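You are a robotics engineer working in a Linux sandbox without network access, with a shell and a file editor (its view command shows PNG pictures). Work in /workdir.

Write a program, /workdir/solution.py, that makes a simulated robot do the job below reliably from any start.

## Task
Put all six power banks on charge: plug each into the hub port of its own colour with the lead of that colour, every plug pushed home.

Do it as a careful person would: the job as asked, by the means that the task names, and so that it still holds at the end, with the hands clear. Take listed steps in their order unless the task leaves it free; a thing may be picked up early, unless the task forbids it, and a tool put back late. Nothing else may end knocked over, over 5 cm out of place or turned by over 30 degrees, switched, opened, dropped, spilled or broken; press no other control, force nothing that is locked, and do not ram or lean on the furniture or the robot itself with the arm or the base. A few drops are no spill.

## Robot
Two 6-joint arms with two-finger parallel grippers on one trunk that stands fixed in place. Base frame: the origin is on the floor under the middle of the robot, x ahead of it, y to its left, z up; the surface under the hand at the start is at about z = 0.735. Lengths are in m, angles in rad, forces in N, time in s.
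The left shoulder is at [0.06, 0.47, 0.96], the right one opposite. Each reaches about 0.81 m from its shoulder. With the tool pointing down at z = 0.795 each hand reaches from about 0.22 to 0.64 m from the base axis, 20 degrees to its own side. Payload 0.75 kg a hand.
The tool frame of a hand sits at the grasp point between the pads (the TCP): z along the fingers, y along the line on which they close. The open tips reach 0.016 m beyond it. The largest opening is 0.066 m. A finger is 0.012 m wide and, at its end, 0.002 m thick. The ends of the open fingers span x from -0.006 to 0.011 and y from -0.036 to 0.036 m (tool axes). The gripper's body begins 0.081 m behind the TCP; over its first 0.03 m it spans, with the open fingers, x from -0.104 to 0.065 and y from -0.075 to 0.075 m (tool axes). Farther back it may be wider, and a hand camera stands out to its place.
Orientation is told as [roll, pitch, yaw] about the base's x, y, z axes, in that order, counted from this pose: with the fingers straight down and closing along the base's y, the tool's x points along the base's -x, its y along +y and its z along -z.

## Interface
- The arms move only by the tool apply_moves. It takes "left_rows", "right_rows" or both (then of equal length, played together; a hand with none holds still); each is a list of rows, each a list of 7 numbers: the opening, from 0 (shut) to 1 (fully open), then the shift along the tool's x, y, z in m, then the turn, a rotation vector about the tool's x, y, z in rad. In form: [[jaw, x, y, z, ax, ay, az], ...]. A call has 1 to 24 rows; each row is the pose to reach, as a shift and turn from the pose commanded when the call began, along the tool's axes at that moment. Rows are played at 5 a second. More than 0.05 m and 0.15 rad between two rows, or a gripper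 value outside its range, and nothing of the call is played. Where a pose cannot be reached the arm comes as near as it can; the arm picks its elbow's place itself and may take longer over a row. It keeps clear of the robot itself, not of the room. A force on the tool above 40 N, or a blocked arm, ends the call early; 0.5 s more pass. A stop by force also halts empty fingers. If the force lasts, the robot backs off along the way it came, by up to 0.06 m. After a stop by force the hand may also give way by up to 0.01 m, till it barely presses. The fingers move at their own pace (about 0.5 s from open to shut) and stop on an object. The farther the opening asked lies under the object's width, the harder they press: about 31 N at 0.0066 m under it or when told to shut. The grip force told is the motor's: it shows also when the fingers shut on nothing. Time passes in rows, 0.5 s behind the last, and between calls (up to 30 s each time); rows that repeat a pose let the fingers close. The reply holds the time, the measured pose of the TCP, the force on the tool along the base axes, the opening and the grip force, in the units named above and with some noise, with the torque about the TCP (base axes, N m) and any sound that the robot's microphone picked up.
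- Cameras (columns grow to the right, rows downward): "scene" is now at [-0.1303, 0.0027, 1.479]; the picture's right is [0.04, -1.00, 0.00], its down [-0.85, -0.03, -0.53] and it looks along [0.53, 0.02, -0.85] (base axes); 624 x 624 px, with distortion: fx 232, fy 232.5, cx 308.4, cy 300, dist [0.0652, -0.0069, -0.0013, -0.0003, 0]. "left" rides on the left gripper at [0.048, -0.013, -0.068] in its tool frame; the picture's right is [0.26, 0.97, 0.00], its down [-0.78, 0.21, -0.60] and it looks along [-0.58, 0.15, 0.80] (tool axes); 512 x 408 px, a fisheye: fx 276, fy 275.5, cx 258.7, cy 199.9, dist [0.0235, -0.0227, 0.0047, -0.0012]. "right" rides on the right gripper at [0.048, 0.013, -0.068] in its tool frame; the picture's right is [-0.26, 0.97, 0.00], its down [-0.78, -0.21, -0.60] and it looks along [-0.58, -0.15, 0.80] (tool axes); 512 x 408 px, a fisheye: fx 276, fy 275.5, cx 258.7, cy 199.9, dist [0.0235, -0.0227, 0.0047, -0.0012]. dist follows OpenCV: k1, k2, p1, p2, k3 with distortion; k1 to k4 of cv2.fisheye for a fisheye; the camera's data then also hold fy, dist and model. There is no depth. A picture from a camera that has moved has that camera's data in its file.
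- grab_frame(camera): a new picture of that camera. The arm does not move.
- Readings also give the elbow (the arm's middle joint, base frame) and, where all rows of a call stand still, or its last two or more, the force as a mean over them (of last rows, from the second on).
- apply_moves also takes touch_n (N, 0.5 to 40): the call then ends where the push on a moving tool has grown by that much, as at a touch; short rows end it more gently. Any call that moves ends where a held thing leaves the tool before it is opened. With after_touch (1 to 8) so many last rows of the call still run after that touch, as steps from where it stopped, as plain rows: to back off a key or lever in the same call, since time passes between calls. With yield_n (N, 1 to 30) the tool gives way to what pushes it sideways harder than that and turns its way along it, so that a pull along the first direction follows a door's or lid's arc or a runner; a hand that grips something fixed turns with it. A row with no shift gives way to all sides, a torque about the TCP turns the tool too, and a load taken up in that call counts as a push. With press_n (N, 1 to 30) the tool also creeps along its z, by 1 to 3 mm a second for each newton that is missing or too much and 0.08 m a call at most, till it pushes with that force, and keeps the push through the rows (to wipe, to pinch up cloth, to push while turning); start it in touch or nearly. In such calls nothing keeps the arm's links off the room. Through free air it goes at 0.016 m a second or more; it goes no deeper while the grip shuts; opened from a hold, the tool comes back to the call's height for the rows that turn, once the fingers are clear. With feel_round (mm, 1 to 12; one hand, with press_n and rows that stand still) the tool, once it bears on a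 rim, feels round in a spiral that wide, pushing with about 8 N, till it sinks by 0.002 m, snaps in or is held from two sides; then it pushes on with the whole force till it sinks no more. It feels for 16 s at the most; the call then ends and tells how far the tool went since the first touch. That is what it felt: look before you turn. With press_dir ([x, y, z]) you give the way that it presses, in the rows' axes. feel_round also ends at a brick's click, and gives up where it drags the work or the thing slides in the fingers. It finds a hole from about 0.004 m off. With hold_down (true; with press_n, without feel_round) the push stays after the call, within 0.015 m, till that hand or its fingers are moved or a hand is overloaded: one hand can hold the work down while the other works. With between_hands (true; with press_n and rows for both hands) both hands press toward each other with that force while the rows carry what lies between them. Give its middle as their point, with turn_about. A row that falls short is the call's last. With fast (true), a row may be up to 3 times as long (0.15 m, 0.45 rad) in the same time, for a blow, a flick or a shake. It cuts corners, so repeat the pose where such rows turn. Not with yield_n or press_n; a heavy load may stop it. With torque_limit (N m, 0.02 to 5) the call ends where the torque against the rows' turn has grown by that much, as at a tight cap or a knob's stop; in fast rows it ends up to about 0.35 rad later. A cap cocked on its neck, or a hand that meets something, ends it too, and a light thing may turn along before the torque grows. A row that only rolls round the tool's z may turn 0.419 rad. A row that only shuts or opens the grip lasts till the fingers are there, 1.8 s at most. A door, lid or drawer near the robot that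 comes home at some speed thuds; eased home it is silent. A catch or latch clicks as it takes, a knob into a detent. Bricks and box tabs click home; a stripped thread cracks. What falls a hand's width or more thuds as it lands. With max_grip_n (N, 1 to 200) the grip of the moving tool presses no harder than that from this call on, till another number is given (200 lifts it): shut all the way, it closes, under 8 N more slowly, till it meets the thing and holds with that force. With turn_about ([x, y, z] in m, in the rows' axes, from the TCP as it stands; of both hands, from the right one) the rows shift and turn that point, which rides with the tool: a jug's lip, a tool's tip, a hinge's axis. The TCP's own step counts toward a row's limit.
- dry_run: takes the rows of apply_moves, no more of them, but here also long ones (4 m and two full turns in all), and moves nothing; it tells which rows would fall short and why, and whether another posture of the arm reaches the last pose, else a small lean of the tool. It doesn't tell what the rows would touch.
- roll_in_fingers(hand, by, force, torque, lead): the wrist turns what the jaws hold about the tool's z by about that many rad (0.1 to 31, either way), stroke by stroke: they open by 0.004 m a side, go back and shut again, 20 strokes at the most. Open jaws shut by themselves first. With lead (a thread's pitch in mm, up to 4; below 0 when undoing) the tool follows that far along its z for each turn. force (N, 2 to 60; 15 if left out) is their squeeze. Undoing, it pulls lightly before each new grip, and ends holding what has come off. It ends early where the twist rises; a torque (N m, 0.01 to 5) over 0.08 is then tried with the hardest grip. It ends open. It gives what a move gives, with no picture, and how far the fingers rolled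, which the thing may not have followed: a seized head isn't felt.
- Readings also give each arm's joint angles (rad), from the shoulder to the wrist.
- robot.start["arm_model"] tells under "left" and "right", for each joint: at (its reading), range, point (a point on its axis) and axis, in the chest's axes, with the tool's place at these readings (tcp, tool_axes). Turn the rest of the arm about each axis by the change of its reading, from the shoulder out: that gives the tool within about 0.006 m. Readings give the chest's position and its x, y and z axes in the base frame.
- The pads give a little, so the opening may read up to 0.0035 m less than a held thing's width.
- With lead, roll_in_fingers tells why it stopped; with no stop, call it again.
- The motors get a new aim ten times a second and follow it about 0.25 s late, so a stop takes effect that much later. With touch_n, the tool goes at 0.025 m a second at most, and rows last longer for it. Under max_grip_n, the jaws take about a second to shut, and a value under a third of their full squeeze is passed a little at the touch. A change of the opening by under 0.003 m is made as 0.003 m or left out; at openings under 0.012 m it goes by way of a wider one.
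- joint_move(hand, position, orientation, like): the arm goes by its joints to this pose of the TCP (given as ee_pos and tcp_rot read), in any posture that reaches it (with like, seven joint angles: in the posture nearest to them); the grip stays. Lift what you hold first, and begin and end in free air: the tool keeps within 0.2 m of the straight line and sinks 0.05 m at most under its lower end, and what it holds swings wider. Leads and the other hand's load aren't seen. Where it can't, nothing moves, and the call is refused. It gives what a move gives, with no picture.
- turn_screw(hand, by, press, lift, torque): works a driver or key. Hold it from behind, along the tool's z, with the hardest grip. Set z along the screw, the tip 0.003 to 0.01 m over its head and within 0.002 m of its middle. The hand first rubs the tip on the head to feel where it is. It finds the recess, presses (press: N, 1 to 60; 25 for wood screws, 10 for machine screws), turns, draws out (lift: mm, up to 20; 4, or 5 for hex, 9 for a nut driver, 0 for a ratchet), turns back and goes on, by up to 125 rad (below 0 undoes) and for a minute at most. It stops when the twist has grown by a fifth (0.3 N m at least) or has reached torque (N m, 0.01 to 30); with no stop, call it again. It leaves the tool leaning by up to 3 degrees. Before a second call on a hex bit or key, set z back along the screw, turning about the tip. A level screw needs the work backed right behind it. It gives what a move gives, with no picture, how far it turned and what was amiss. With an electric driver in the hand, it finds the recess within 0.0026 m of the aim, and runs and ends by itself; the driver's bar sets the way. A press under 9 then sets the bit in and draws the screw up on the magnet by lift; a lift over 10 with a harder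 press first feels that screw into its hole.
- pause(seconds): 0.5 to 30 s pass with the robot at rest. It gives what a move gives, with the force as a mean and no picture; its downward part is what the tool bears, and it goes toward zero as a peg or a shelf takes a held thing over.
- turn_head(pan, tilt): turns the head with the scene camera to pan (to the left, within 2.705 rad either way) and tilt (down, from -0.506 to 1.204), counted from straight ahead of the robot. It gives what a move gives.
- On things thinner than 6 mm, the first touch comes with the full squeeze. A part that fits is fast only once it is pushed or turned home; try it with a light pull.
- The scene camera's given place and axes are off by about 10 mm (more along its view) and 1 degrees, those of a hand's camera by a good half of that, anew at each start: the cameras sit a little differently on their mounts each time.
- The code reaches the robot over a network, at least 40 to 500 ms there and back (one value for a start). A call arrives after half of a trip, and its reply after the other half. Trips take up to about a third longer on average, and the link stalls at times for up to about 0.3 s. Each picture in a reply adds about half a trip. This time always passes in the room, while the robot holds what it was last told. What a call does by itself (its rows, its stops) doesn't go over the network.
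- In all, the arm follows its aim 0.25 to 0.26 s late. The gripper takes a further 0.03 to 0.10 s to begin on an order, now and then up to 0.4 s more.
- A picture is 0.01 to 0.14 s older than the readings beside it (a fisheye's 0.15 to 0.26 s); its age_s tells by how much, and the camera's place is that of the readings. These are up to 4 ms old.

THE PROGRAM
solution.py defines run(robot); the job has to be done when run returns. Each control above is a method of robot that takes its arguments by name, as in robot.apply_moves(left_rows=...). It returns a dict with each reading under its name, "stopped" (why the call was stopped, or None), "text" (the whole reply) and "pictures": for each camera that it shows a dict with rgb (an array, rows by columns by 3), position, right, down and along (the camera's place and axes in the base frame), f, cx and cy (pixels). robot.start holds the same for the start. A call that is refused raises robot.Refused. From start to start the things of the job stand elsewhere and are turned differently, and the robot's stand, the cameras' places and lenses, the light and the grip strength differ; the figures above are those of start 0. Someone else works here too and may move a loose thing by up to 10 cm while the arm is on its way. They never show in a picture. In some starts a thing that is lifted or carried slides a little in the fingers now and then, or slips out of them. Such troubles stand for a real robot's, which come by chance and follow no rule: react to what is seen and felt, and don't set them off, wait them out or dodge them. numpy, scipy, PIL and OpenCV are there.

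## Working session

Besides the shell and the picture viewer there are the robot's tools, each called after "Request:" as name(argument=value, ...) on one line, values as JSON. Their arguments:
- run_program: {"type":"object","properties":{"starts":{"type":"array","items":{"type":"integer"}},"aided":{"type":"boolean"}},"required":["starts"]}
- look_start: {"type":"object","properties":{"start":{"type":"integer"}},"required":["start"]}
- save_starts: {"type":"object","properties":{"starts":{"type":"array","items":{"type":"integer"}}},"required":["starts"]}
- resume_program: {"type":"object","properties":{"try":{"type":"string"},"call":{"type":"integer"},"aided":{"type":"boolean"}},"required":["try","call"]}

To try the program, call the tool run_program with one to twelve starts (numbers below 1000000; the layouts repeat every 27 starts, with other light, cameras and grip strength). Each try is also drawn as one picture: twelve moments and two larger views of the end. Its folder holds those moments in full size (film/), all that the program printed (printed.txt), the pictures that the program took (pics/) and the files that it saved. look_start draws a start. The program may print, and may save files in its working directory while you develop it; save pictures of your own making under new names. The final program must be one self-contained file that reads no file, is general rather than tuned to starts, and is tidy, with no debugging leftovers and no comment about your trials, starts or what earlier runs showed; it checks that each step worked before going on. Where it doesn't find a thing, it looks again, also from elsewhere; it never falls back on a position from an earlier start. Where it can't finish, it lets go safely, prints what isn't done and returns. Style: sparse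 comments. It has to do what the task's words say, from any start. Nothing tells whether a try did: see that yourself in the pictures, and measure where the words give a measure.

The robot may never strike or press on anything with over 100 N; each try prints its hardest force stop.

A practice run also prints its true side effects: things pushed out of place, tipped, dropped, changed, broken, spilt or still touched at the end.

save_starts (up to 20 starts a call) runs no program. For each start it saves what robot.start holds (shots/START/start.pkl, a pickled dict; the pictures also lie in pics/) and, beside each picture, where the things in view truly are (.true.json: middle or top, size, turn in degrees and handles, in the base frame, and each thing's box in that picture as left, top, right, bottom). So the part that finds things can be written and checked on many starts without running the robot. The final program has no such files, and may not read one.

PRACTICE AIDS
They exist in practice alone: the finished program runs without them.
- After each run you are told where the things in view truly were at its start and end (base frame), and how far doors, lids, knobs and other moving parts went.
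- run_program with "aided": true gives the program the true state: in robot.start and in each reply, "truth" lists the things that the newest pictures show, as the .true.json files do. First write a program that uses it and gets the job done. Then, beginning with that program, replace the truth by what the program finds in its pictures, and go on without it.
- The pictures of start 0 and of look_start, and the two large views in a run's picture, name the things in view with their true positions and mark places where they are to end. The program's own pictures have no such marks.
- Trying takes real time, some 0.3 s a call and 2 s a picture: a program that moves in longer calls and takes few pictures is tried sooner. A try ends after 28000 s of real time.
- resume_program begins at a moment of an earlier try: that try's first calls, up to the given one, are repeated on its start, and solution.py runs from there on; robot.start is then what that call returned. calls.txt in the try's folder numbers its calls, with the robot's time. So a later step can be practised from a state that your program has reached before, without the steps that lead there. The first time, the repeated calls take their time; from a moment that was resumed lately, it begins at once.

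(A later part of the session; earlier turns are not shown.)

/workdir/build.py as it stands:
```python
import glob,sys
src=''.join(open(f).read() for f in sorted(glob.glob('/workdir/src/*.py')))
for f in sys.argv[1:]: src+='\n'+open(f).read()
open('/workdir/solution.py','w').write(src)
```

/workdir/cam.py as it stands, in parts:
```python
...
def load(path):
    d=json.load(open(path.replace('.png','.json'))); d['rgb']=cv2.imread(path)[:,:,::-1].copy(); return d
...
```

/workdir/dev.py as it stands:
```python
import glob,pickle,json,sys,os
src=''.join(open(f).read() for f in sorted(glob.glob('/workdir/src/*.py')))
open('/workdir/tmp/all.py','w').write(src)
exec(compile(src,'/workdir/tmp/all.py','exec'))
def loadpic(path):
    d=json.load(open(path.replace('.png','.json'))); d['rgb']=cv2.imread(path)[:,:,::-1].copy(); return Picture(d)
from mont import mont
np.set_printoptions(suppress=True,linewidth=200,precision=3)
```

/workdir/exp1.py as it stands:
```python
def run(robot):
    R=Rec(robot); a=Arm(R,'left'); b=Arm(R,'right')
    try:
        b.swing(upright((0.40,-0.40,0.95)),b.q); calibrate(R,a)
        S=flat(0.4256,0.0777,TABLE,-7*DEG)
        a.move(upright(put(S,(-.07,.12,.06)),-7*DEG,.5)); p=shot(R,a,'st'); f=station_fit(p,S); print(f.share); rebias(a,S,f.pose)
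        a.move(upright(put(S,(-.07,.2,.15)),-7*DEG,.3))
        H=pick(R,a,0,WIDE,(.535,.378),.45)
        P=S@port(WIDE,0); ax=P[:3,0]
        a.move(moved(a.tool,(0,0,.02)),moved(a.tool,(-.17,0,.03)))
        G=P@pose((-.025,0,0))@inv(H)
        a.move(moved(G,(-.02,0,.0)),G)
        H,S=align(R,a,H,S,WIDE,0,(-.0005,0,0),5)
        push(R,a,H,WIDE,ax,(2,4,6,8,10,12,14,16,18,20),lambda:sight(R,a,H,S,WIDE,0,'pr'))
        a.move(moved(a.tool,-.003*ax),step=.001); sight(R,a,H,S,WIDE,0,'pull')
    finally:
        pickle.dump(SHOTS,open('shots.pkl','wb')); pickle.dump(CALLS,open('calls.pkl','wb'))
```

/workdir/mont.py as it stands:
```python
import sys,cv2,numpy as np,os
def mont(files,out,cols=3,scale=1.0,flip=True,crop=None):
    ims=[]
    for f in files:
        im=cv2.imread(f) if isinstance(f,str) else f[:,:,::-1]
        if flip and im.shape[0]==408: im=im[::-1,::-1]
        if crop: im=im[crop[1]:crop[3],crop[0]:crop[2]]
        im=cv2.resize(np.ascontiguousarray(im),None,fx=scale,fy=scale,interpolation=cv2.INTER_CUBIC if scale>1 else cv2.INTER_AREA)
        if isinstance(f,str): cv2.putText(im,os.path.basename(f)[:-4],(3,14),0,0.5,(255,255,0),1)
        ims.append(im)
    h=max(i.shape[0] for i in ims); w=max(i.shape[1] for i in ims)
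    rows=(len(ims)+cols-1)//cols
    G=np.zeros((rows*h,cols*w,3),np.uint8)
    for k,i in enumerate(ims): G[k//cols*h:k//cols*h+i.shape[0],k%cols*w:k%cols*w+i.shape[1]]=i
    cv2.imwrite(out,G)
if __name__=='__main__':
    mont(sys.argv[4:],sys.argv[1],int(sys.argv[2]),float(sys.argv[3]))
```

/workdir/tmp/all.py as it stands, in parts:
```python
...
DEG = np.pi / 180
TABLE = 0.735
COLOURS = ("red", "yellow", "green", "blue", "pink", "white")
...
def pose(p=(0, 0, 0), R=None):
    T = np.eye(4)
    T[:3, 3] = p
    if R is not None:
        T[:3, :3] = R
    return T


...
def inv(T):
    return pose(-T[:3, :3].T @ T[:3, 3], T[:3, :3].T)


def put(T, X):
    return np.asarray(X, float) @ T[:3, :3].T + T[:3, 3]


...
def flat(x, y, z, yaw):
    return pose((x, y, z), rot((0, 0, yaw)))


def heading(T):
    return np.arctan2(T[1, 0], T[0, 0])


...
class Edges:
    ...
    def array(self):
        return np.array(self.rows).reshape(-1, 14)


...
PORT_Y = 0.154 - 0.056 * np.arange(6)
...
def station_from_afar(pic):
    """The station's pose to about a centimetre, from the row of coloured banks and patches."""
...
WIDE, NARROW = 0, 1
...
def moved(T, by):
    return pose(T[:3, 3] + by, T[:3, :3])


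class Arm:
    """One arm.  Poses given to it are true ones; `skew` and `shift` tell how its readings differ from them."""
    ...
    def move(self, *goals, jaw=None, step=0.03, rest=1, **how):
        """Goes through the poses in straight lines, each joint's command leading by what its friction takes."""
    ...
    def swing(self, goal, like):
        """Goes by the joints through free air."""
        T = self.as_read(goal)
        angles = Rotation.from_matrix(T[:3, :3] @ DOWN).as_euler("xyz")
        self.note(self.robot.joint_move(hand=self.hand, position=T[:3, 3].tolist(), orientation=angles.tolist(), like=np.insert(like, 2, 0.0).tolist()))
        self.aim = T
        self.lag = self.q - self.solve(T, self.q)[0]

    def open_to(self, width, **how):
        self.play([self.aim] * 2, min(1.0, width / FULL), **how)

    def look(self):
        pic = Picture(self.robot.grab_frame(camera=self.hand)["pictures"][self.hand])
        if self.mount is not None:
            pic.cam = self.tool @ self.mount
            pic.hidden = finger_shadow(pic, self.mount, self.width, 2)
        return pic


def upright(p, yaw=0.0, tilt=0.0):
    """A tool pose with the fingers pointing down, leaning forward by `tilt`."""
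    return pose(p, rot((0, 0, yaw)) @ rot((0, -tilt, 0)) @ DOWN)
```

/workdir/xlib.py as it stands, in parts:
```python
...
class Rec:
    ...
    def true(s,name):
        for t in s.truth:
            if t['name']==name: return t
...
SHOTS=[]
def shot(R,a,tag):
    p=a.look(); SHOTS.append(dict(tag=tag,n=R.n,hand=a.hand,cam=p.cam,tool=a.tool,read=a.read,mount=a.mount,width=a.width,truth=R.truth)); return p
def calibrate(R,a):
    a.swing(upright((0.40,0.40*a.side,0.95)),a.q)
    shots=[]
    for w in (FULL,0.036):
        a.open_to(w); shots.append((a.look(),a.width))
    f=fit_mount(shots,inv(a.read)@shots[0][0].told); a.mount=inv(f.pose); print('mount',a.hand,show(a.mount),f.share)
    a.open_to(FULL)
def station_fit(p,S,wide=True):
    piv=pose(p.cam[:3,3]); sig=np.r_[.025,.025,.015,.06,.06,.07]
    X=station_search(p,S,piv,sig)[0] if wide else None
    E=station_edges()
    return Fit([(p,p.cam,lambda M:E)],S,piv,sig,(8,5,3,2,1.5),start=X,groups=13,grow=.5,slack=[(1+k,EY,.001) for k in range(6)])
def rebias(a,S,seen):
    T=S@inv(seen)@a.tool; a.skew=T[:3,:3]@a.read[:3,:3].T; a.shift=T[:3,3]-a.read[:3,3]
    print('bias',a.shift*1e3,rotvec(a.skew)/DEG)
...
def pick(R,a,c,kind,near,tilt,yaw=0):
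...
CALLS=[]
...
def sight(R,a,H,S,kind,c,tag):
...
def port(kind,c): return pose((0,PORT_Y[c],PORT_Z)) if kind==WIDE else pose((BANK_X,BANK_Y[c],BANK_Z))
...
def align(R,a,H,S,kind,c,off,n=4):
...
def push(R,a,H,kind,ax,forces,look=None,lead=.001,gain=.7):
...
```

View /workdir/tmp/m.png

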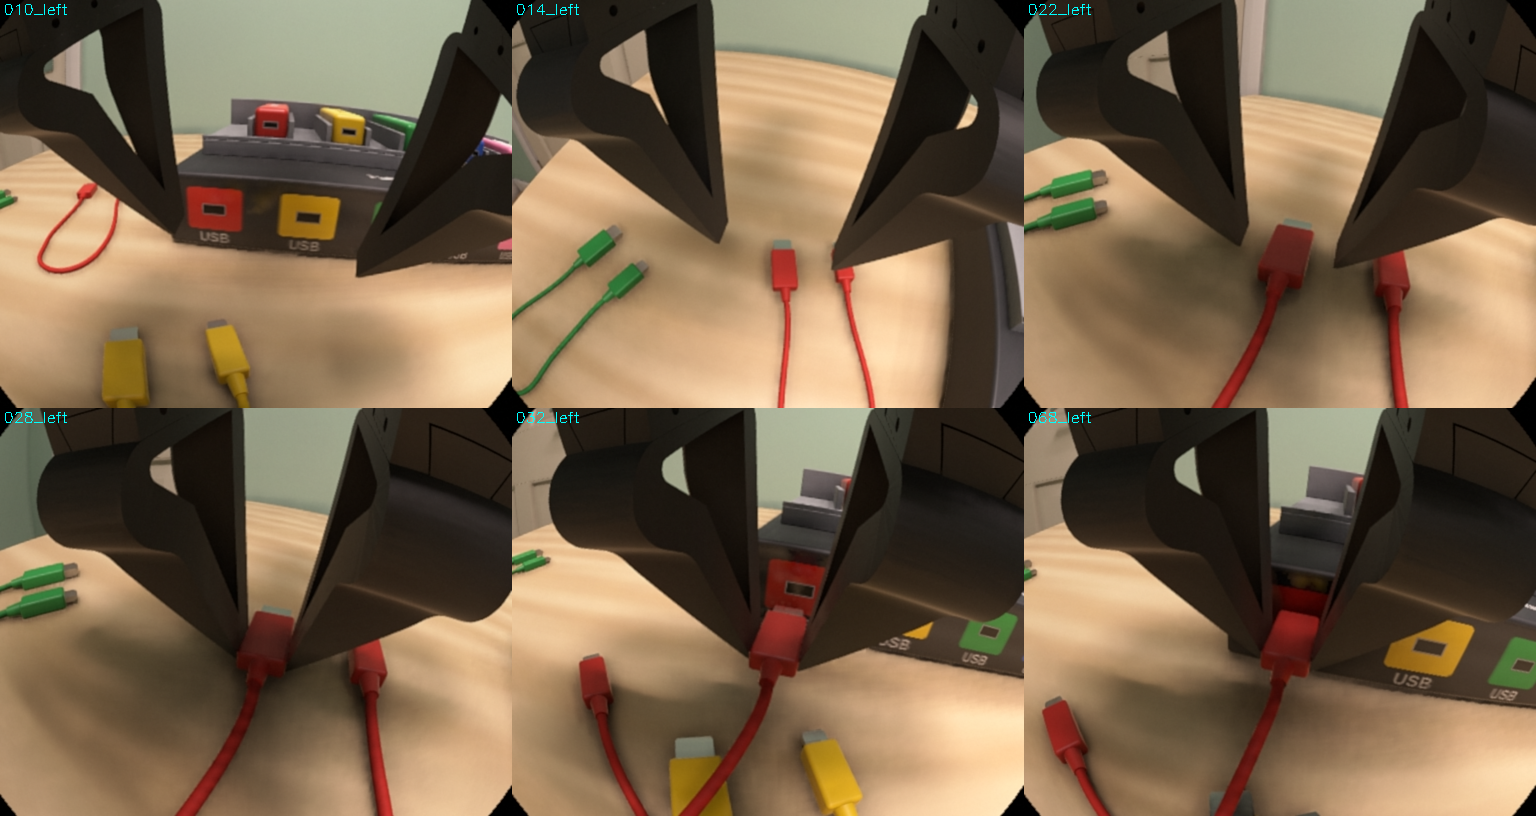

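```bash
cd /workdir; cat > exp3.py <<'EOF'
def run(robot):
    R=Rec(robot); a=Arm(R,'left'); b=Arm(R,'right')
    try:
        b.swing(upright((0.40,-0.40,0.95)),b.q); calibrate(R,a)
        S=flat(0.4256,0.0777,TABLE,-7*DEG)
        a.move(upright(put(S,(-.07,.12,.06)),-7*DEG,.5)); p=shot(R,a,'st'); f=station_fit(p,S); print(f.share); rebias(a,S,f.pose)
        print([t for t in R.truth if 'plug' not in t['name'] and 'lead' not in t['name']])
        a.move(upright(put(S,(-.07,.2,.15)),-7*DEG,.3))
        H=pick(R,a,0,NARROW,(.546,.340),.45)
        P=S@port(NARROW,0); ax=P[:3,0]
        a.move(moved(a.tool,(0,0,.02)),moved(a.tool,(-.17,0,.08)))
        G=P@pose((-.025,0,0))@inv(H)
        a.move(moved(G,(-.06,0,.01)),G)
        H,S=align(R,a,H,S,NARROW,0,(-.0005,0,0),5)
        push(R,a,H,NARROW,ax,(2,4,6,8,10,12,14,16,18),lambda:sight(R,a,H,S,NARROW,0,'pr'))
        a.move(moved(a.tool,-.003*ax),step=.001); sight(R,a,H,S,NARROW,0,'pull')
        a.open_to(.03); a.move(moved(a.tool,(-.05,0,.04))); shot(R,a,'end')
        print([t for t in R.truth if 'plug' not in t['name'] and 'lead' not in t['name']])
    finally:
        pickle.dump(SHOTS,open('shots.pkl','wb')); pickle.dump(CALLS,open('calls.pkl','wb'))
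EOF
python3 build.py xlib.py exp3.py
```

```text
(no output)
```

Request:
run_program(starts=[0], aided=true)

```text
start 0: the program ran to its end; ended at 57 s after 56 calls; force stops 0; side effects: none; picture: runs/018_start0/film.png
truly, at the start (base frame, m): short red lead middle [0.46, 0.337, 0.737]; wide red plug middle [0.535, 0.378, 0.739], turned -75.0 degrees; narrow red plug middle [0.546, 0.34, 0.739], turned -75.0 degrees; short yellow lead middle [0.275, 0.21, 0.737]; wide yellow plug middle [0.348, 0.255, 0.739], turned -71.0 degrees; narrow yellow plug middle [0.361, 0.217, 0.739], turned -71.0 degrees; short green lead middle [0.428, 0.53, 0.737]; wide green plug middle [0.512, 0.513, 0.739], turned -115.0 degrees; narrow green plug middle [0.495, 0.477, 0.739], turned -115.0 degrees; short blue lead middle [0.455, -0.352, 0.738]; wide blue plug middle [0.515, -0.29, 0.74], turned -57.0 degrees; narrow blue plug middle [0.536, -0.324, 0.739], turned -59.0 degrees; short pink lead middle [0.508, -0.287, 0.737]; wide pink plug middle [0.591, -0.269, 0.739], turned -92.0 degrees; narrow pink plug middle [0.591, -0.309, 0.739], turned -91.0 degrees; short white lead middle [0.353, -0.184, 0.737]
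truly, at the end (base frame, m): short red lead middle [0.391, 0.251, 0.754]; wide red plug middle [0.437, 0.355, 0.739], turned -37.0 degrees; narrow red plug middle [0.476, 0.198, 0.802], turned -97.0 degrees; short yellow lead middle [0.275, 0.21, 0.737]; wide yellow plug middle [0.348, 0.255, 0.739], turned -72.0 degrees; narrow yellow plug middle [0.361, 0.217, 0.739], turned -71.0 degrees; short green lead middle [0.428, 0.53, 0.737]; wide green plug middle [0.512, 0.513, 0.739], turned -115.0 degrees; narrow green plug middle [0.495, 0.477, 0.739], turned -115.0 degrees; short blue lead middle [0.455, -0.352, 0.738]; wide blue plug middle [0.515, -0.29, 0.74], turned -57.0 degrees; narrow blue plug middle [0.536, -0.324, 0.739], turned -59.0 degrees; short pink lead middle [0.508, -0.287, 0.737]; wide pink plug middle [0.591, -0.269, 0.739], turned -92.0 degrees; narrow pink plug middle [0.591, -0.309, 0.739], turned -91.0 degrees; short white lead middle [0.353, -0.184, 0.737]
 -0.   0. ] [ 1.7 -0.5  4. ]
open 0.9019607843137255 [-15.7  -0.   22.9] [   0.4 -155.7    0. ]
width 0.011 30.6
shut 0.6666666666666666 [-15.1  -0.4  21.4] [   2.3 -155.9   -1.1]
al0   27 p0.90 s0.95 tip [-22.7   2.2  -2.7] [-0.1  0.7  0. ] true [-22.5   3.   -2. ] 90 F [-6.   5.8  2.1]
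al1   29 p0.91 s0.97 tip [-3.9 -2.   0.7] [ 0.3  0.3 -0.1] true [-2.9 -0.7  1.3] 91 F [-7.4  5.2  0.6]
al2   31 p0.88 s0.94 tip [-0.8  0.6  0.6] [-0.  -0.4 -0.1] true [-0.1  0.7  0.3] 91 F [-7.6  5.9  1.5]
al3   33 p0.91 s0.95 tip [-1.4 -0.1  0.3] [ 0.1  0.6 -0.1] true [-0.1  0.7  0. ] 90 F [-7.4  5.6  1.2]
F 2 depth 1.4 side -0.9 up -0.3 rot [ 0.2  0.3 -0. ] fix [0. 0. 0.] F [-9.2  6.2  1.2] []
pr    35 p0.88 s0.97 tip [-0.5 -0.9  0.2] [ 0.1  0.2 -0.1] true [ 1.1 -0.2  0. ] 90 F [-9.2  6.2  1.2]
F 4 depth 2.1 side -1.2 up -0.1 rot [0.2 0.3 0.2] fix [0.1 0.6 0.2] F [-10.1   6.4   2. ] []
pr    37 p0.88 s0.98 tip [ 0.3 -1.   0.3] [0.1 0.2 0.1] true [ 1.1 -0.2  0. ] 90 F [-10.1   6.4   2. ]
F 6 depth 3.1 side -1.6 up -0.3 rot [ 0.2  0.4 -0. ] fix [0.2 1.5 0.3] F [-13.4   7.2   1.4] []
pr    39 p0.88 s0.98 tip [ 1.  -1.4  0.3] [ 0.2  0.4 -0. ] true [ 2.2 -1.   0. ] 90 F [-13.4   7.2   1.4]
F 8 depth 3.4 side -1.6 up -0.4 rot [ 0.1  0.5 -0.4] fix [0.3 2.6 0.6] F [-11.1   3.1   5.5] []
pr    41 p0.88 s0.98 tip [ 0.9 -1.7  0.3] [ 0.1  0.5 -0.4] true [ 2.2 -1.   0. ] 90 F [-11.1   3.1   5.5]
F 10 depth 3.9 side -1.3 up -0.4 rot [-0.   0.4 -0.1] fix [0.5 3.7 0.9] F [-9.9  2.2  2.6] []
pr    43 p0.86 s0.98 tip [ 1.4 -1.4  0.5] [ 0.   0.3 -0.1] true [ 3.2 -0.9  0. ] 90 F [-9.9  2.2  2.6]
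F 12 depth 4.0 side -1.2 up -0.5 rot [ 0.2  0.3 -0.4] fix [0.6 4.6 1.2] F [-13.5   5.2   1.2] []
pr    45 p0.88 s0.97 tip [ 1.7 -1.5  0.3] [ 0.2  0.2 -0.5] true [ 3.2 -0.9  0. ] 90 F [-13.5   5.2   1.2]
F 14 depth 4.3 side -0.8 up -0.4 rot [ 0.4  0.3 -1.2] fix [0.7 5.5 1.5] F [-13.5   3.9  -0.4] []
pr    47 p0.89 s0.96 tip [ 1.7 -1.4  0.6] [ 0.4  0.1 -1.2] true [ 3.2 -0.9  0. ] 90 F [-13.5   3.9  -0.4]
F 16 depth 4.8 side -0.8 up -0.0 rot [ 0.3  0.3 -1.1] fix [0.7 6.  1.9] F [-13.9   4.6   0.3] []
pr    49 p0.71 s0.95 tip [ 2.5 -1.2  0.6] [ 0.3 -0.2 -1.1] true [4.  0.2 0. ] 90 F [-13.9   4.6   0.3]
F 18 depth 5.0 side -0.7 up -0.0 rot [ 0.3  0.3 -1.3] fix [0.8 6.6 1.9] F [-16.    4.9  -0.8] []
pr    51 p0.82 s0.98 tip [ 2.3 -1.2  0.8] [ 0.3 -0.4 -1.3] true [ 4.  -0.1  0. ] 90 F [-16.    4.9  -0.8]
pull  53 p0.71 s0.93 tip [ 2.4 -1.2  0.4] [ 0.3  0.1 -1.2] true [4.  0.2 0. ] 90 F [ 9.4 -6.  -2.4]
[]
```

```bash
cd /workdir; head -12 runs/018_start0/printed.txt | cut -c1-600; ls runs/018_start0/pics | grep png | tr '\n' ' '; python3 - <<'EOF'
import glob
from mont import mont
f=sorted(glob.glob('runs/018_start0/pics/*left.png'))
mont([f[i] for i in (9,12,14,18,21,23)],'tmp/m.png',3,2.0,crop=(150,60,400,300))
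EOF
```

```text
mount left [ 46.8  -8.5 -68.9] [-31.7 -23.9  72.5] 0.9811320754716981
1.0
bias [ 0.  -3.2 -1.1] [ 4.3 -1.6 -5.9]
[]
far score 1.00 share 1.00 [566.2 343.3 738.2] [-0.7 -1.  15.7] spread [ 1.6  0.3  2.7 31.  33.1  7.5]
mid score 1.00 share 0.98 [561.4 344.1 738.3] [ 0.7 -1.1 15.7] spread [ 1.3  0.2  1.4 26.5 23.7  7.2]
near score 0.99 share 0.96 [560.1 343.9 739.4] [-0.3 -0.8 15.7] spread [ 1.3  0.2  1.1 23.7 19.2  6.8]
down [-0.3  0.1 -0.3] [-0.1 -0.   0. ] [ 1.7 -0.5  4. ]
open 0.9019607843137255 [-15.7  -0.   22.9] [   0.4 -155.7    0. ]
width 0.011 30.6
shut 0.6666666666666666 [-15.1  -0.4  21.4] [   2.3 -155.9   -1.1]
al0   27 p0.90 s0.95 tip [-22.7   2.2  -2.7] [-0.1  0.7  0. ] true [-22.5   3.   -2. ] 90 F [-6.   5.8  2.1]
000_left.png 000_right.png 000_scene.png 004_left.png 007_left.png 010_left.png 014_left.png 018_left.png 023_left.png 026_left.png 028_left.png 032_left.png 034_left.png 037_left.png 039_left.png 041_left.png 044_left.png 046_left.png 048_left.png 050_left.png 053_left.png 055_left.png 057_left.png 059_left.png 062_left.png 065_left.png 
```

View /workdir/tmp/m.png

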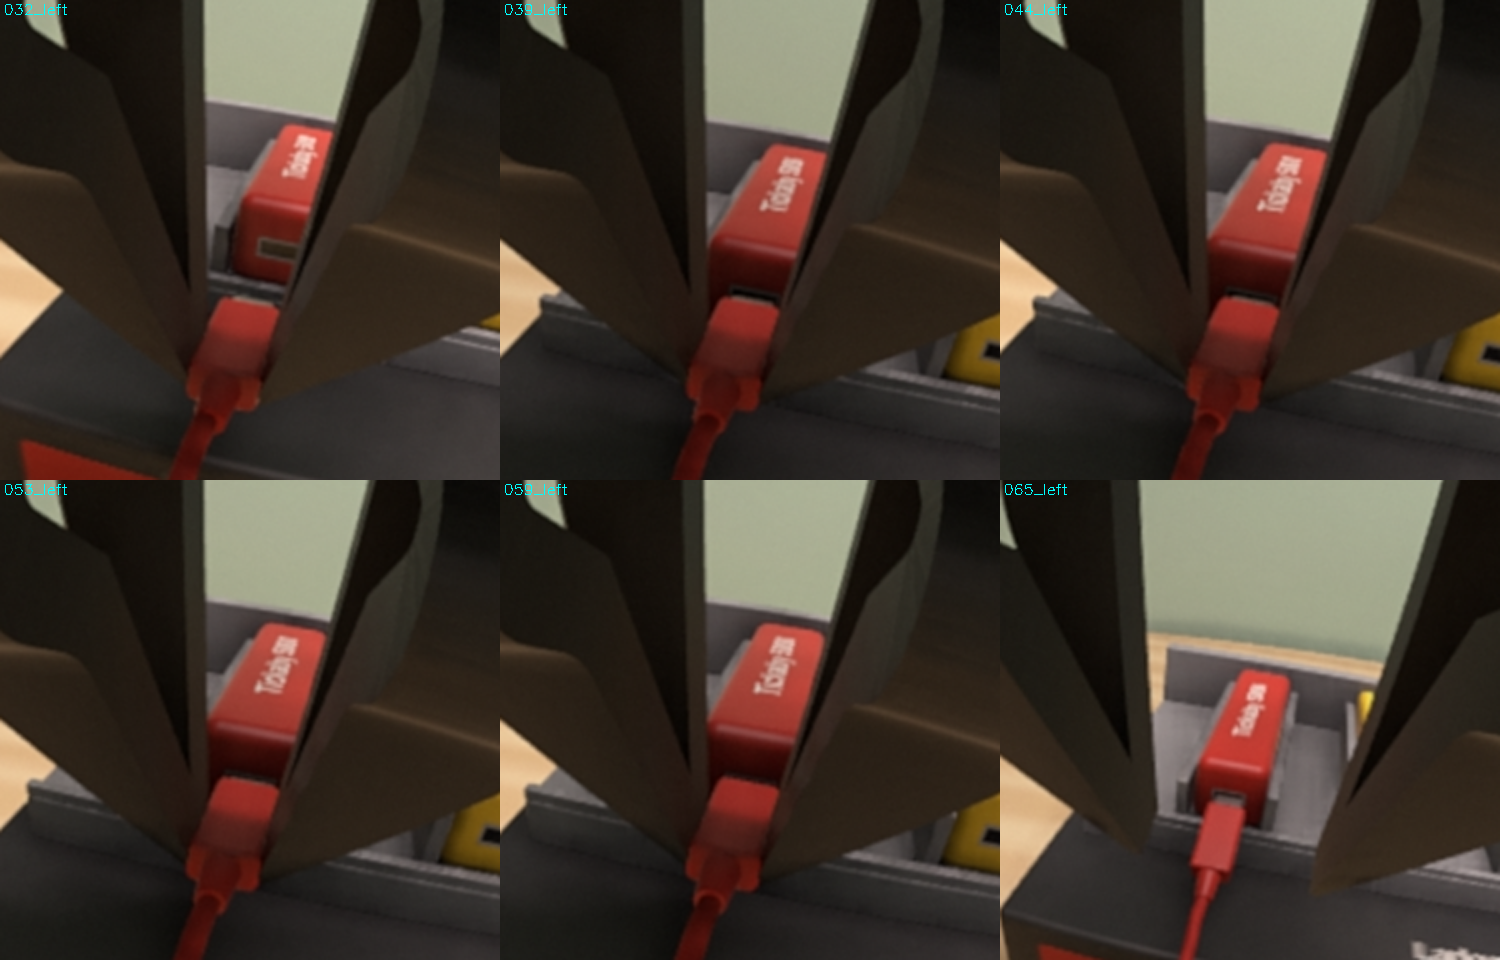

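```bash
cd /workdir; cat > lay.py <<'EOF'
from dev import *
st=pickle.load(open('tmp/st.pkl','rb'))
print(type(st), list(st.items())[:2] if isinstance(st,dict) else st[:2])
for s in (0,1,2):
    names={}
    for cam in ('scene','left','right'):
        for t in json.load(open(f'shots/{s}/pics/000_{cam}.true.json'))['things']: names[t['name']]=t
    print(s,len(names),[n for n in names if 'lead' not in n and 'plug' not in n])
EOF
python3 lay.py; python3 - <<'EOF'
import json,glob
seen={}
for f in glob.glob('/workdir/shots/*/pics/*.true.json'):
    for t in json.load(open(f))['things']:
        if t['name'] not in seen: seen[t['name']]=t
for n,t in seen.items():
    if 'plug' not in n and 'lead' not in n: print(t)
EOF
```

```text
<class 'list'> [('runs/009_start0/cal.pkl', 'left', ('st', 'left', {'position': array([0.279, 0.253, 0.874]), 'right': array([-0.079,  0.989, -0.128]), 'down': array([0.409, 0.15 , 0.9  ]), 'along': array([ 0.909,  0.019, -0.416]), 'f': 276.0, 'cx': 258.7, 'cy': 199.9, 'fy': 275.5, 'dist': array([ 0.024, -0.023,  0.005, -0.001]), 'model': 'fisheye', 'age_s': 0.195, 'rgb': array([[[2, 2, 2],
        [1, 1, 1],
        [0, 0, 0],
        ...,
        [1, 1, 1],
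        [0, 1, 1],
        [0, 0, 1]],

       [[0, 0, 0],
        [1, 1, 1],
        [0, 0, 0],
        ...,
        [0, 0, 0],
        [0, 1, 0],
        [0, 0, 0]],

       [[0, 1, 0],
        [1, 2, 1],
        [0, 0, 0],
        ...,
        [0, 0, 0],
        [0, 0, 0],
        [1, 1, 0]],

       ...,

       [[1, 0, 0],
        [1, 0, 0],
        [0, 0, 0],
        ...,
        [1, 1, 1],
        [1, 2, 1],
        [0, 0, 0]],

       [[1, 0, 0],
        [1, 0, 0],
        [0, 0, 0],
        ...,
        [2, 1, 1],
        [1, 1, 1],
        [1, 1, 1]],

       [[0, 0, 0],
        [1, 0, 1],
        [0, 0, 0],
        ...,
        [2, 1, 1],
        [2, 1, 1],
        [2, 1, 1]]], shape=(408, 512, 3), dtype=uint8)}, {'stopped': None, 'text': "time: 16.8\nleft_ee_pos: [0.3543, 0.2542, 0.8384]\nleft_tcp_rot: [-0.003, -0.515, -0.145]\nleft_ft_force: [-0.5, 0.9, 4.0]\nleft_mean force: [-0.11, 0.07, 2.98]\nleft_torque: [0.17, 0.08, 0.2]\nleft_width: 0.0658\nleft_grasp_force: 0.0\nleft_joint angles: [0.794, 0.131, 0.0, 2.353, -0.927, 0.377, 1.473]\nleft_elbow: [0.1291, 0.4001, 1.2502]\nright_ee_pos: [0.3508, -0.3484, 0.9966]\nright_tcp_rot: [0.005, 0.008, -0.001]\nright_ft_force: [4.1, 1.5, -0.3]\nright_mean force: [5.31, 2.65, -0.19]\nright_torque: [-0.04, 0.03, 0.0]\nright_width: 0.0661\nright_grasp_force: 0.1\nright_joint angles: [0.391, -0.117, 0.0, 1.918, 0.009, 1.347, 0.389]\nright_elbow: [0.0821, -0.461, 1.2649]\nleft joints allow a turn about the tool's z of: [4.538, -1.571]\nchest position: [0.0, -0.0002, 0.96]\nchest axes: [[1.0, 0.0, 0.0], [0.0, 1.0, 0.0], [0.0, 0.0, 1.0]]\nhead pan, tilt: [0.037, 1.014]", 'time': 16.8, 'left_ee_pos': [0.3543, 0.2542, 0.8384], 'left_tcp_rot': [-0.003, -0.515, -0.145], 'left_ft_force': [-0.5, 0.9, 4.0], 'left_mean force': [-0.11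, 0.07, 2.98], 'left_torque': [0.17, 0.08, 0.2], 'left_width': 0.0658, 'left_grasp_force': 0.0, 'left_joint angles': [0.794, 0.131, 0.0, 2.353, -0.927, 0.377, 1.473], 'left_elbow': [0.1291, 0.4001, 1.2502], 'right_ee_pos': [0.3508, -0.3484, 0.9966], 'right_tcp_rot': [0.005, 0.008, -0.001], 'right_ft_force': [4.1, 1.5, -0.3], 'right_mean force': [5.31, 2.65, -0.19], 'right_torque': [-0.04, 0.03, 0.0], 'right_width': 0.0661, 'right_grasp_force': 0.1, 'right_joint angles': [0.391, -0.117, 0.0, 1.918, 0.009, 1.347, 0.389], 'right_elbow': [0.0821, -0.461, 1.2649], "left joints allow a turn about the tool's z of": [4.538, -1.571], 'chest position': [0.0, -0.0002, 0.96], 'chest axes': [[1.0, 0.0, 0.0], [0.0, 1.0, 0.0], [0.0, 0.0, 1.0]], 'head pan, tilt': [0.037, 1.014], 'truth': [{'name': 'short red lead', 'centre': [0.46, 0.337, 0.737], 'corners': [[0.408, 0.341, 0.737], [0.417, 0.309, 0.737], [0.528, 0.335, 0.739], [0.514, 0.373, 0.739]], 'top_z': 0.739}, {'name': 'wide red plug', 'centre': [0.535, 0.378, 0.739], 'size': [0.016, 0.008, 0.045], 'yaw': -75.0, 'tilt': 90, 'foot_top_z': [0.735, 0.743]}, {'name': 'narrow red plug', 'centre': [0.546, 0.34, 0.739], 'size': [0.012, 0.008, 0.038], 'yaw': -75.0, 'tilt': 90, 'foot_top_z': [0.735, 0.743]}, {'name': 'short yellow lead', 'centre': [0.275, 0.21, 0.737], 'corners': [[0.225, 0.21, 0.737], [0.235, 0.179, 0.737], [0.344, 0.212, 0.739], [0.327, 0.248, 0.739]], 'top_z': 0.739}, {'name': 'wide yellow plug', 'centre': [0.348, 0.255, 0.739], 'size': [0.016, 0.008, 0.045], 'yaw': -71.0, 'tilt': 90, 'foot_top_z': [0.735, 0.743]}, {'name': 'narrow yellow plug', 'centre': [0.361, 0.217, 0.739], 'size': [0.012, 0.008, 0.038], 'yaw': -71.0, 'tilt': 90, 'foot_top_z': [0.735, 0.743]}, {'name': 'short green lead', 'centre': [0.428, 0.53, 0.737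], 'corners': [[0.377, 0.532, 0.737], [0.479, 0.485, 0.739], [0.492, 0.523, 0.739], [0.393, 0.564, 0.737]], 'top_z': 0.739}, {'name': 'wide green plug', 'centre': [0.512, 0.513, 0.739], 'size': [0.016, 0.008, 0.045], 'yaw': -115.0, 'tilt': 90, 'foot_top_z': [0.735, 0.743]}, {'name': 'narrow green plug', 'centre': [0.495, 0.477, 0.739], 'size': [0.012, 0.008, 0.038], 'yaw': -115.0, 'tilt': 90, 'foot_top_z': [0.735, 0.743]}, {'name': 'short blue lead', 'centre': [0.455, -0.352, 0.738], 'corners': [[0.407, -0.362, 0.737], [0.43, -0.392, 0.737], [0.52, -0.334, 0.739], [0.497, -0.302, 0.741]], 'top_z': 0.741}, {'name': 'wide blue plug', 'centre': [0.515, -0.29, 0.74], 'size': [0.016, 0.008, 0.045], 'yaw': -57.0, 'tilt': 87, 'foot_top_z': [0.735, 0.745]}, {'name': 'narrow blue plug', 'centre': [0.536, -0.324, 0.739], 'size': [0.012, 0.008, 0.038], 'yaw': -59.0, 'tilt': 90, 'foot_top_z': [0.735, 0.743]}, {'name': 'short pink lead', 'centre': [0.508, -0.287, 0.737], 'corners': [[0.462, -0.269, 0.737], [0.465, -0.308, 0.737], [0.573, -0.308, 0.739], [0.57, -0.268, 0.739]], 'top_z': 0.739}, {'name': 'wide pink plug', 'centre': [0.591, -0.269, 0.739], 'size': [0.016, 0.008, 0.045], 'yaw': -92.0, 'tilt': 90, 'foot_top_z': [0.735, 0.743]}, {'name': 'narrow pink plug', 'centre': [0.591, -0.309, 0.739], 'size': [0.012, 0.008, 0.038], 'yaw': -91.0, 'tilt': 90, 'foot_top_z': [0.735, 0.743]}, {'name': 'short white lead', 'centre': [0.353, -0.184, 0.737], 'corners': [[0.304, -0.197, 0.737], [0.414, -0.214, 0.739], [0.417, -0.174, 0.739], [0.307, -0.164, 0.737]], 'top_z': 0.739}]}, (array([0.351, 0.255, 0.835]), array([[-0.868,  0.148,  0.474],
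       [ 0.13 ,  0.989, -0.071],
       [-0.479,  0.   , -0.878]]))), array([[ 0.258, -0.773, -0.579,  0.047],
       [ 0.966,  0.201,  0.162, -0.009],
       [-0.009, -0.601,  0.799, -0.069],
       [ 0.   ,  0.   ,  0.   ,  1.   ]]), array([[ 0.999,  0.016,  0.041,  0.441],
       [-0.02 ,  0.997,  0.08 ,  0.082],
       [-0.039, -0.081,  0.996,  0.748],
       [ 0.   ,  0.   ,  0.   ,  1.   ]]), 1.0, 166, np.float64(0.5181190777052243)), ('runs/009_start0/cal.pkl', 'left', ('st', 'left', {'position': array([0.293, 0.225, 0.831]), 'right': array([-0.08 ,  0.99 , -0.121]), 'down': array([0.415, 0.143, 0.899]), 'along': array([ 0.906,  0.022, -0.422]), 'f': 276.0, 'cx': 258.7, 'cy': 199.9, 'fy': 275.5, 'dist': array([ 0.024, -0.023,  0.005, -0.001]), 'model': 'fisheye', 'age_s': 0.22, 'rgb': array([[[0, 0, 0],
        [0, 0, 0],
        [0, 0, 0],
        ...,
        [1, 0, 0],
        [1, 1, 0],
        [0, 0, 0]],

       [[0, 0, 0],
        [0, 0, 0],
        [0, 0, 0],
        ...,
        [1, 1, 1],
        [1, 2, 1],
        [1, 1, 1]],

       [[0, 1, 1],
        [0, 0, 0],
        [0, 1, 1],
        ...,
        [1, 1, 1],
        [1, 1, 1],
        [0, 0, 0]],

       ...,

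       [[1, 1, 1],
        [1, 0, 1],
        [1, 1, 1],
        ...,
        [0, 0, 1],
        [1, 1, 2],
        [0, 0, 0]],

       [[1, 0, 0],
        [0, 0, 0],
        [2, 2, 2],
        ...,
        [0, 0, 0],
        [1, 1, 1],
        [0, 0, 0]],

       [[0, 0, 0],
        [0, 0, 0],
        [0, 1, 0],
        ...,
        [0, 0, 0],
        [0, 0, 0],
        [0, 0, 0]]], shape=(408, 512, 3), dtype=uint8)}, {'stopped': None, 'text': "time: 18.4\nleft_ee_pos: [0.3684, 0.2256, 0.7958]\nleft_tcp_rot: [0.003, -0.508, -0.148]\nleft_ft_force: [-4.8, 4.5, 4.6]\nleft_mean force: [-4.19, 4.57, 3.92]\nleft_torque: [0.16, -0.01, 0.19]\nleft_width: 0.0658\nleft_grasp_force: 0.0\nleft_joint angles: [0.826, 0.332, 0.0, 2.248, -1.121, 0.347, 1.709]\nleft_elbow: [0.1638, 0.3568, 1.2239]\nright_ee_pos: [0.3507, -0.3484, 0.9966]\nright_tcp_rot: [0.005, 0.008, -0.001]\nright_ft_force: [4.7, 2.1, 0.1]\nright_mean force: [4.85, 2.12, -0.02]\nright_torque: [-0.11, 0.01, -0.03]\nright_width: 0.0661\nright_grasp_force: 0.2\nright_joint angles: [0.391, -0.117, 0.0, 1.918, 0.009, 1.347, 0.389]\nright_elbow: [0.0821, -0.461, 1.2649]\nleft joints allow a turn about the tool's z of: [4.712, -1.396]\nchest position: [0.0, -0.0002, 0.96]\nchest axes: [[1.0, 0.0, 0.0], [0.0, 1.0, 0.0], [0.0, 0.0, 1.0]]\nhead pan, tilt: [0.037, 1.014]", 'time': 18.4, 'left_ee_pos': [0.3684, 0.2256, 0.7958], 'left_tcp_rot': [0.003, -0.508, -0.148], 'left_ft_force': [-4.8, 4.5, 4.6], 'left_mean force': [-4.19, 4.57, 3.92], 'left_torque': [0.16, -0.01, 0.19], 'left_width': 0.0658, 'left_grasp_force': 0.0, 'left_joint angles': [0.826, 0.332, 0.0, 2.248, -1.121, 0.347, 1.709], 'left_elbow': [0.1638, 0.3568, 1.2239], 'right_ee_pos': [0.3507, -0.3484, 0.9966], 'right_tcp_rot': [0.005, 0.008, -0.001], 'right_ft_force':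 [4.7, 2.1, 0.1], 'right_mean force': [4.85, 2.12, -0.02], 'right_torque': [-0.11, 0.01, -0.03], 'right_width': 0.0661, 'right_grasp_force': 0.2, 'right_joint angles': [0.391, -0.117, 0.0, 1.918, 0.009, 1.347, 0.389], 'right_elbow': [0.0821, -0.461, 1.2649], "left joints allow a turn about the tool's z of": [4.712, -1.396], 'chest position': [0.0, -0.0002, 0.96], 'chest axes': [[1.0, 0.0, 0.0], [0.0, 1.0, 0.0], [0.0, 0.0, 1.0]], 'head pan, tilt': [0.037, 1.014], 'truth': [{'name': 'short red lead', 'centre': [0.46, 0.337, 0.737], 'corners': [[0.408, 0.341, 0.737], [0.417, 0.309, 0.737], [0.528, 0.335, 0.739], [0.514, 0.373, 0.739]], 'top_z': 0.739}, {'name': 'wide red plug', 'centre': [0.535, 0.378, 0.739], 'size': [0.016, 0.008, 0.045], 'yaw': -75.0, 'tilt': 90, 'foot_top_z': [0.735, 0.743]}, {'name': 'narrow red plug', 'centre': [0.546, 0.34, 0.739], 'size': [0.012, 0.008, 0.038], 'yaw': -75.0, 'tilt': 90, 'foot_top_z': [0.735, 0.743]}, {'name': 'short yellow lead', 'centre': [0.275, 0.21, 0.737], 'corners': [[0.225, 0.21, 0.737], [0.235, 0.179, 0.737], [0.344, 0.212, 0.739], [0.327, 0.248, 0.739]], 'top_z': 0.739}, {'name': 'wide yellow plug', 'centre': [0.348, 0.255, 0.739], 'size': [0.016, 0.008, 0.045], 'yaw': -71.0, 'tilt': 90, 'foot_top_z': [0.735, 0.743]}, {'name': 'narrow yellow plug', 'centre': [0.361, 0.217, 0.739], 'size': [0.012, 0.008, 0.038], 'yaw': -71.0, 'tilt': 90, 'foot_top_z': [0.735, 0.743]}, {'name': 'short green lead', 'centre': [0.428, 0.53, 0.737], 'corners': [[0.377, 0.532, 0.737], [0.479, 0.485, 0.739], [0.492, 0.523, 0.739], [0.393, 0.564, 0.737]], 'top_z': 0.739}, {'name': 'wide green plug', 'centre': [0.512, 0.513, 0.739], 'size': [0.016, 0.008, 0.045], 'yaw': -115.0, 'tilt': 90, 'foot_top_z': [0.735, 0.743]}, {'name': 'narrow green plug',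 'centre': [0.495, 0.477, 0.739], 'size': [0.012, 0.008, 0.038], 'yaw': -115.0, 'tilt': 90, 'foot_top_z': [0.735, 0.743]}, {'name': 'short blue lead', 'centre': [0.455, -0.352, 0.738], 'corners': [[0.407, -0.362, 0.737], [0.43, -0.392, 0.737], [0.52, -0.334, 0.739], [0.497, -0.302, 0.741]], 'top_z': 0.741}, {'name': 'wide blue plug', 'centre': [0.515, -0.29, 0.74], 'size': [0.016, 0.008, 0.045], 'yaw': -57.0, 'tilt': 87, 'foot_top_z': [0.735, 0.745]}, {'name': 'narrow blue plug', 'centre': [0.536, -0.324, 0.739], 'size': [0.012, 0.008, 0.038], 'yaw': -59.0, 'tilt': 90, 'foot_top_z': [0.735, 0.743]}, {'name': 'short pink lead', 'centre': [0.508, -0.287, 0.737], 'corners': [[0.462, -0.269, 0.737], [0.465, -0.308, 0.737], [0.573, -0.308, 0.739], [0.57, -0.268, 0.739]], 'top_z': 0.739}, {'name': 'wide pink plug', 'centre': [0.591, -0.269, 0.739], 'size': [0.016, 0.008, 0.045], 'yaw': -92.0, 'tilt': 90, 'foot_top_z': [0.735, 0.743]}, {'name': 'narrow pink plug', 'centre': [0.591, -0.309, 0.739], 'size': [0.012, 0.008, 0.038], 'yaw': -91.0, 'tilt': 90, 'foot_top_z': [0.735, 0.743]}, {'name': 'short white lead', 'centre': [0.353, -0.184, 0.737], 'corners': [[0.304, -0.197, 0.737], [0.414, -0.214, 0.739], [0.417, -0.174, 0.739], [0.307, -0.164, 0.737]], 'top_z': 0.739}]}, (array([0.367, 0.222, 0.795]), array([[-0.868,  0.148,  0.474],
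       [ 0.13 ,  0.989, -0.071],
       [-0.479,  0.   , -0.878]]))), array([[ 0.258, -0.773, -0.579,  0.047],
       [ 0.966,  0.201,  0.162, -0.009],
       [-0.009, -0.601,  0.799, -0.069],
       [ 0.   ,  0.   ,  0.   ,  1.   ]]), array([[ 0.999,  0.018,  0.048,  0.437],
       [-0.022,  0.997,  0.077,  0.084],
       [-0.046, -0.078,  0.996,  0.746],
       [ 0.   ,  0.   ,  0.   ,  1.   ]]), 1.0, 116, np.float64(0.4726953031457811))]
0 16 []
1 16 []
2 16 []
```

```bash
cd /workdir; cat > lay.py <<'EOF'
from dev import *
COL=dict(red=(255,0,0),yellow=(200,180,0),green=(0,160,0),blue=(0,0,255),pink=(255,100,200),white=(120,120,120))
ims=[];info={}
for s in range(27):
    p=loadpic(f'shots/{s}/pics/000_scene.png'); sc,S=station_from_afar(p)
    names={}
    for ss in (s,s+27):
      for cam in ('scene','left','right'):
        f=f'shots/{ss}/pics/000_{cam}.true.json'
        if os.path.exists(f) and ss==s:
            for t in json.load(open(f))['things']: names[t['name']]=t
    k=320; im=np.full((190,380,3),255,np.uint8)
    px=lambda P:tuple(np.rint([190-k*(P[1]+0.03),190-k*(P[0]-.15)]).astype(int).tolist())
    def poly(P,c,t=1): cv2.polylines(im,[np.array([px(q) for q in P])],True,c,t,cv2.LINE_AA)
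    poly(put(S,[(0,.185,0),(.16,.185,0),(.16,-.185,0),(0,-.185,0)]),(0,0,0))
    for i,c in enumerate(COLOURS): cv2.circle(im,px(put(S,(0,PORT_Y[i],0))),2,COL[c],-1)
    for n,t in names.items():
        c=COL[n.split()[1]]
        if 'lead' in n: poly(t['corners'],c)
        else:
            y=(t['yaw']+90)*DEG; d=np.array([np.cos(y),np.sin(y),0])*.02
            cv2.line(im,px(t['centre']-d),px(t['centre']+d),c,4 if 'wide' in n else 2)
    for sd in (1,-1): cv2.circle(im,px((.06+.12,.47*sd)),int(.6*k),(200,200,200))
    cv2.putText(im,'%d %.2f %.2f %.0f'%(s,S[0,3],S[1,3],heading(S)/DEG),(3,12),0,.4,(0,0,0)); cv2.rectangle(im,(0,0),(379,189),(0,0,0))
    ims.append(im); info[s]=(S,names)
pickle.dump(info,open('tmp/lay.pkl','wb'))
mont(ims,'tmp/m.png',4,1.0)
EOF
python3 lay.py
```

```text
(no output)
```

View /workdir/tmp/m.png

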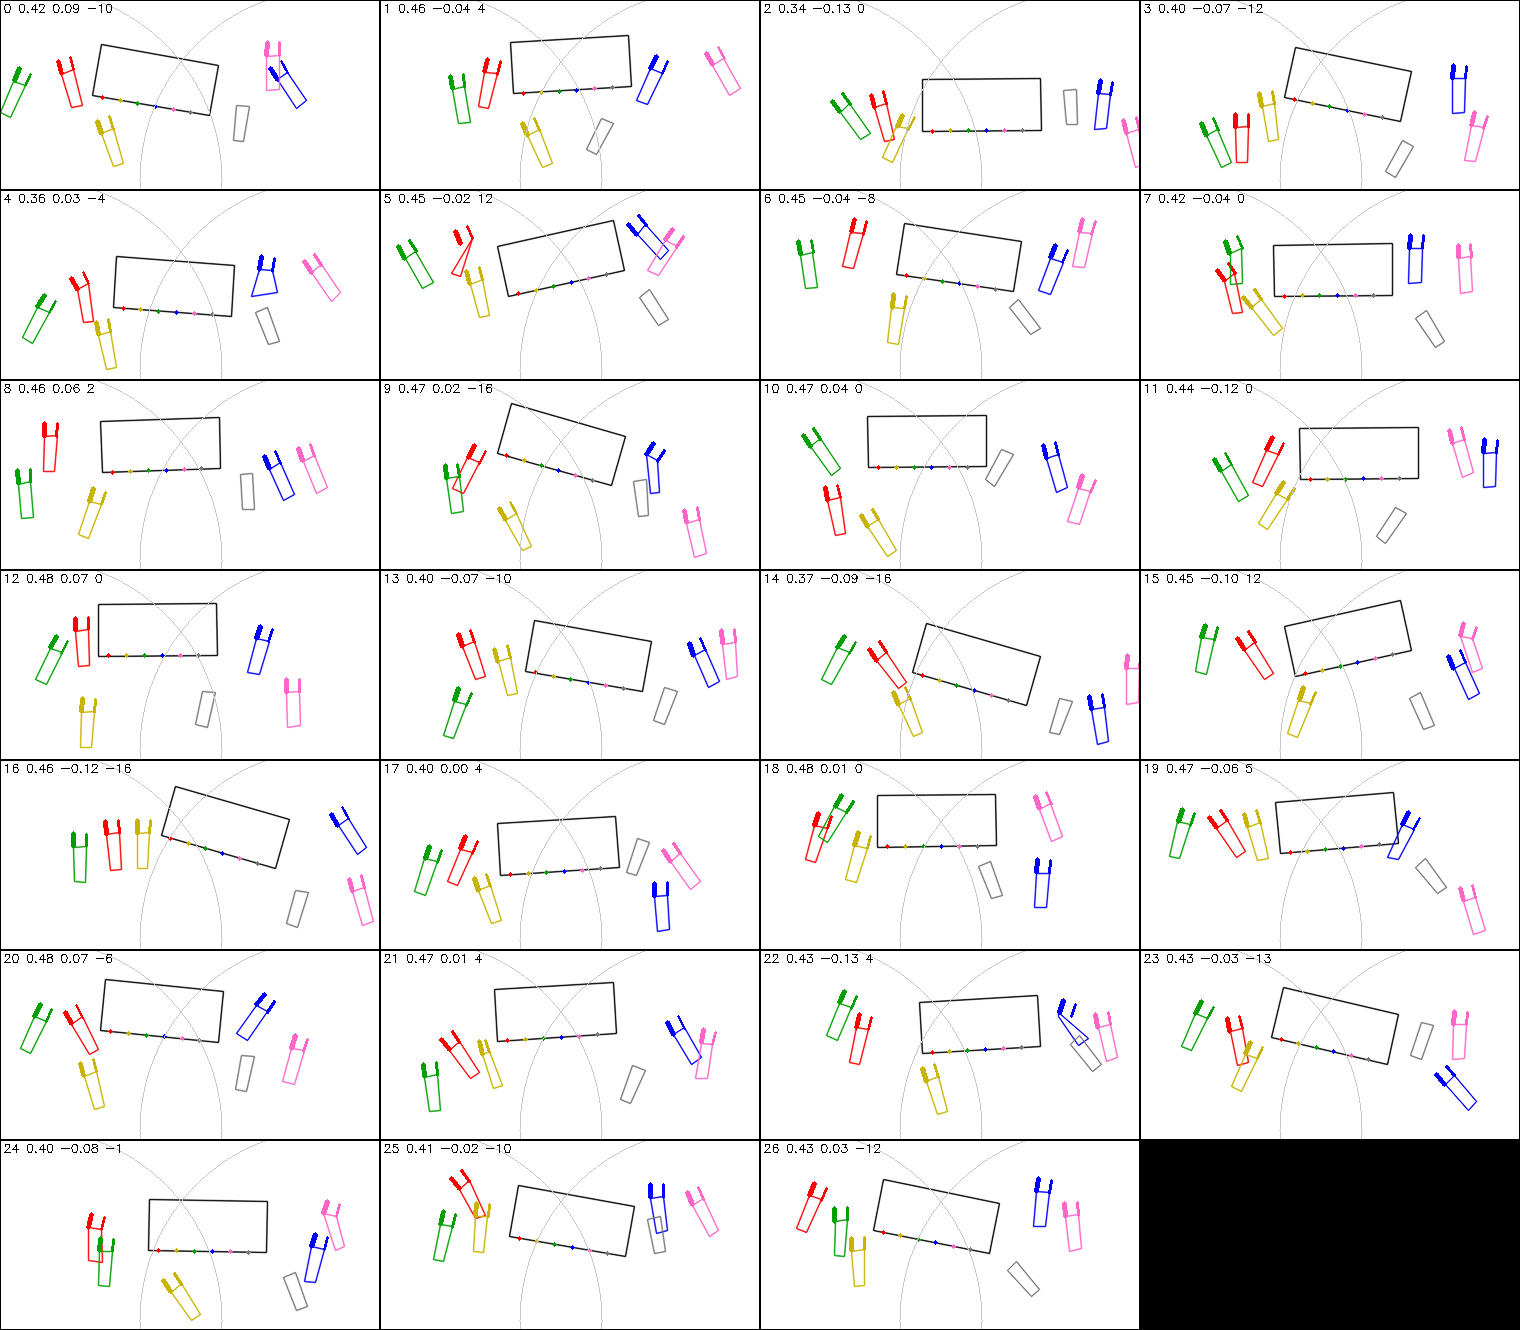

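```bash
cd /workdir; cat > exp4.py <<'EOF'
def tell(R,tag):
    rep=R.grab_frame(camera='scene')
    print(tag,R.n,[(t['name'][:6],t['centre'],t['yaw']+90,t['tilt'],t['foot_top_z']) for t in R.truth if 'red plug' in t['name']])
def run(robot):
    R=Rec(robot); a=Arm(R,'left'); b=Arm(R,'right')
    try:
        b.swing(upright((0.40,-0.40,0.95)),b.q); calibrate(R,a)
        S=flat(0.4256,0.0777,TABLE,-7*DEG)
        a.move(upright(put(S,(-.07,.12,.06)),-7*DEG,.5)); p=shot(R,a,'st'); f=station_fit(p,S); rebias(a,S,f.pose)
        a.move(upright(put(S,(-.07,.2,.15)),-7*DEG,.3))
        H=pick(R,a,0,WIDE,(.535,.378),.45)
        b.swing(upright((0.30,0.0,0.90),80*DEG,.7),b.q)
        for z in (.08,.16,.24,.32):
            a.move(upright((.50-z*.2,.378,TABLE+z),0,.45)); tell(R,'up%.2f'%z); b.look()
        a.move(upright((.26,.3,TABLE+.32),0,.45)); tell(R,'over'); b.look()
        for z,x in ((.28,.26),(.24,.28),(.16,.35),(.08,.42),(.03,.45)):
            a.move(upright((x,.3,TABLE+z),0,.45)); tell(R,'dn%.2f'%z); b.look()
    finally:
        pickle.dump(SHOTS,open('shots.pkl','wb')); pickle.dump(CALLS,open('calls.pkl','wb'))
EOF
python3 build.py xlib.py exp4.py
```

```text
(no output)
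```

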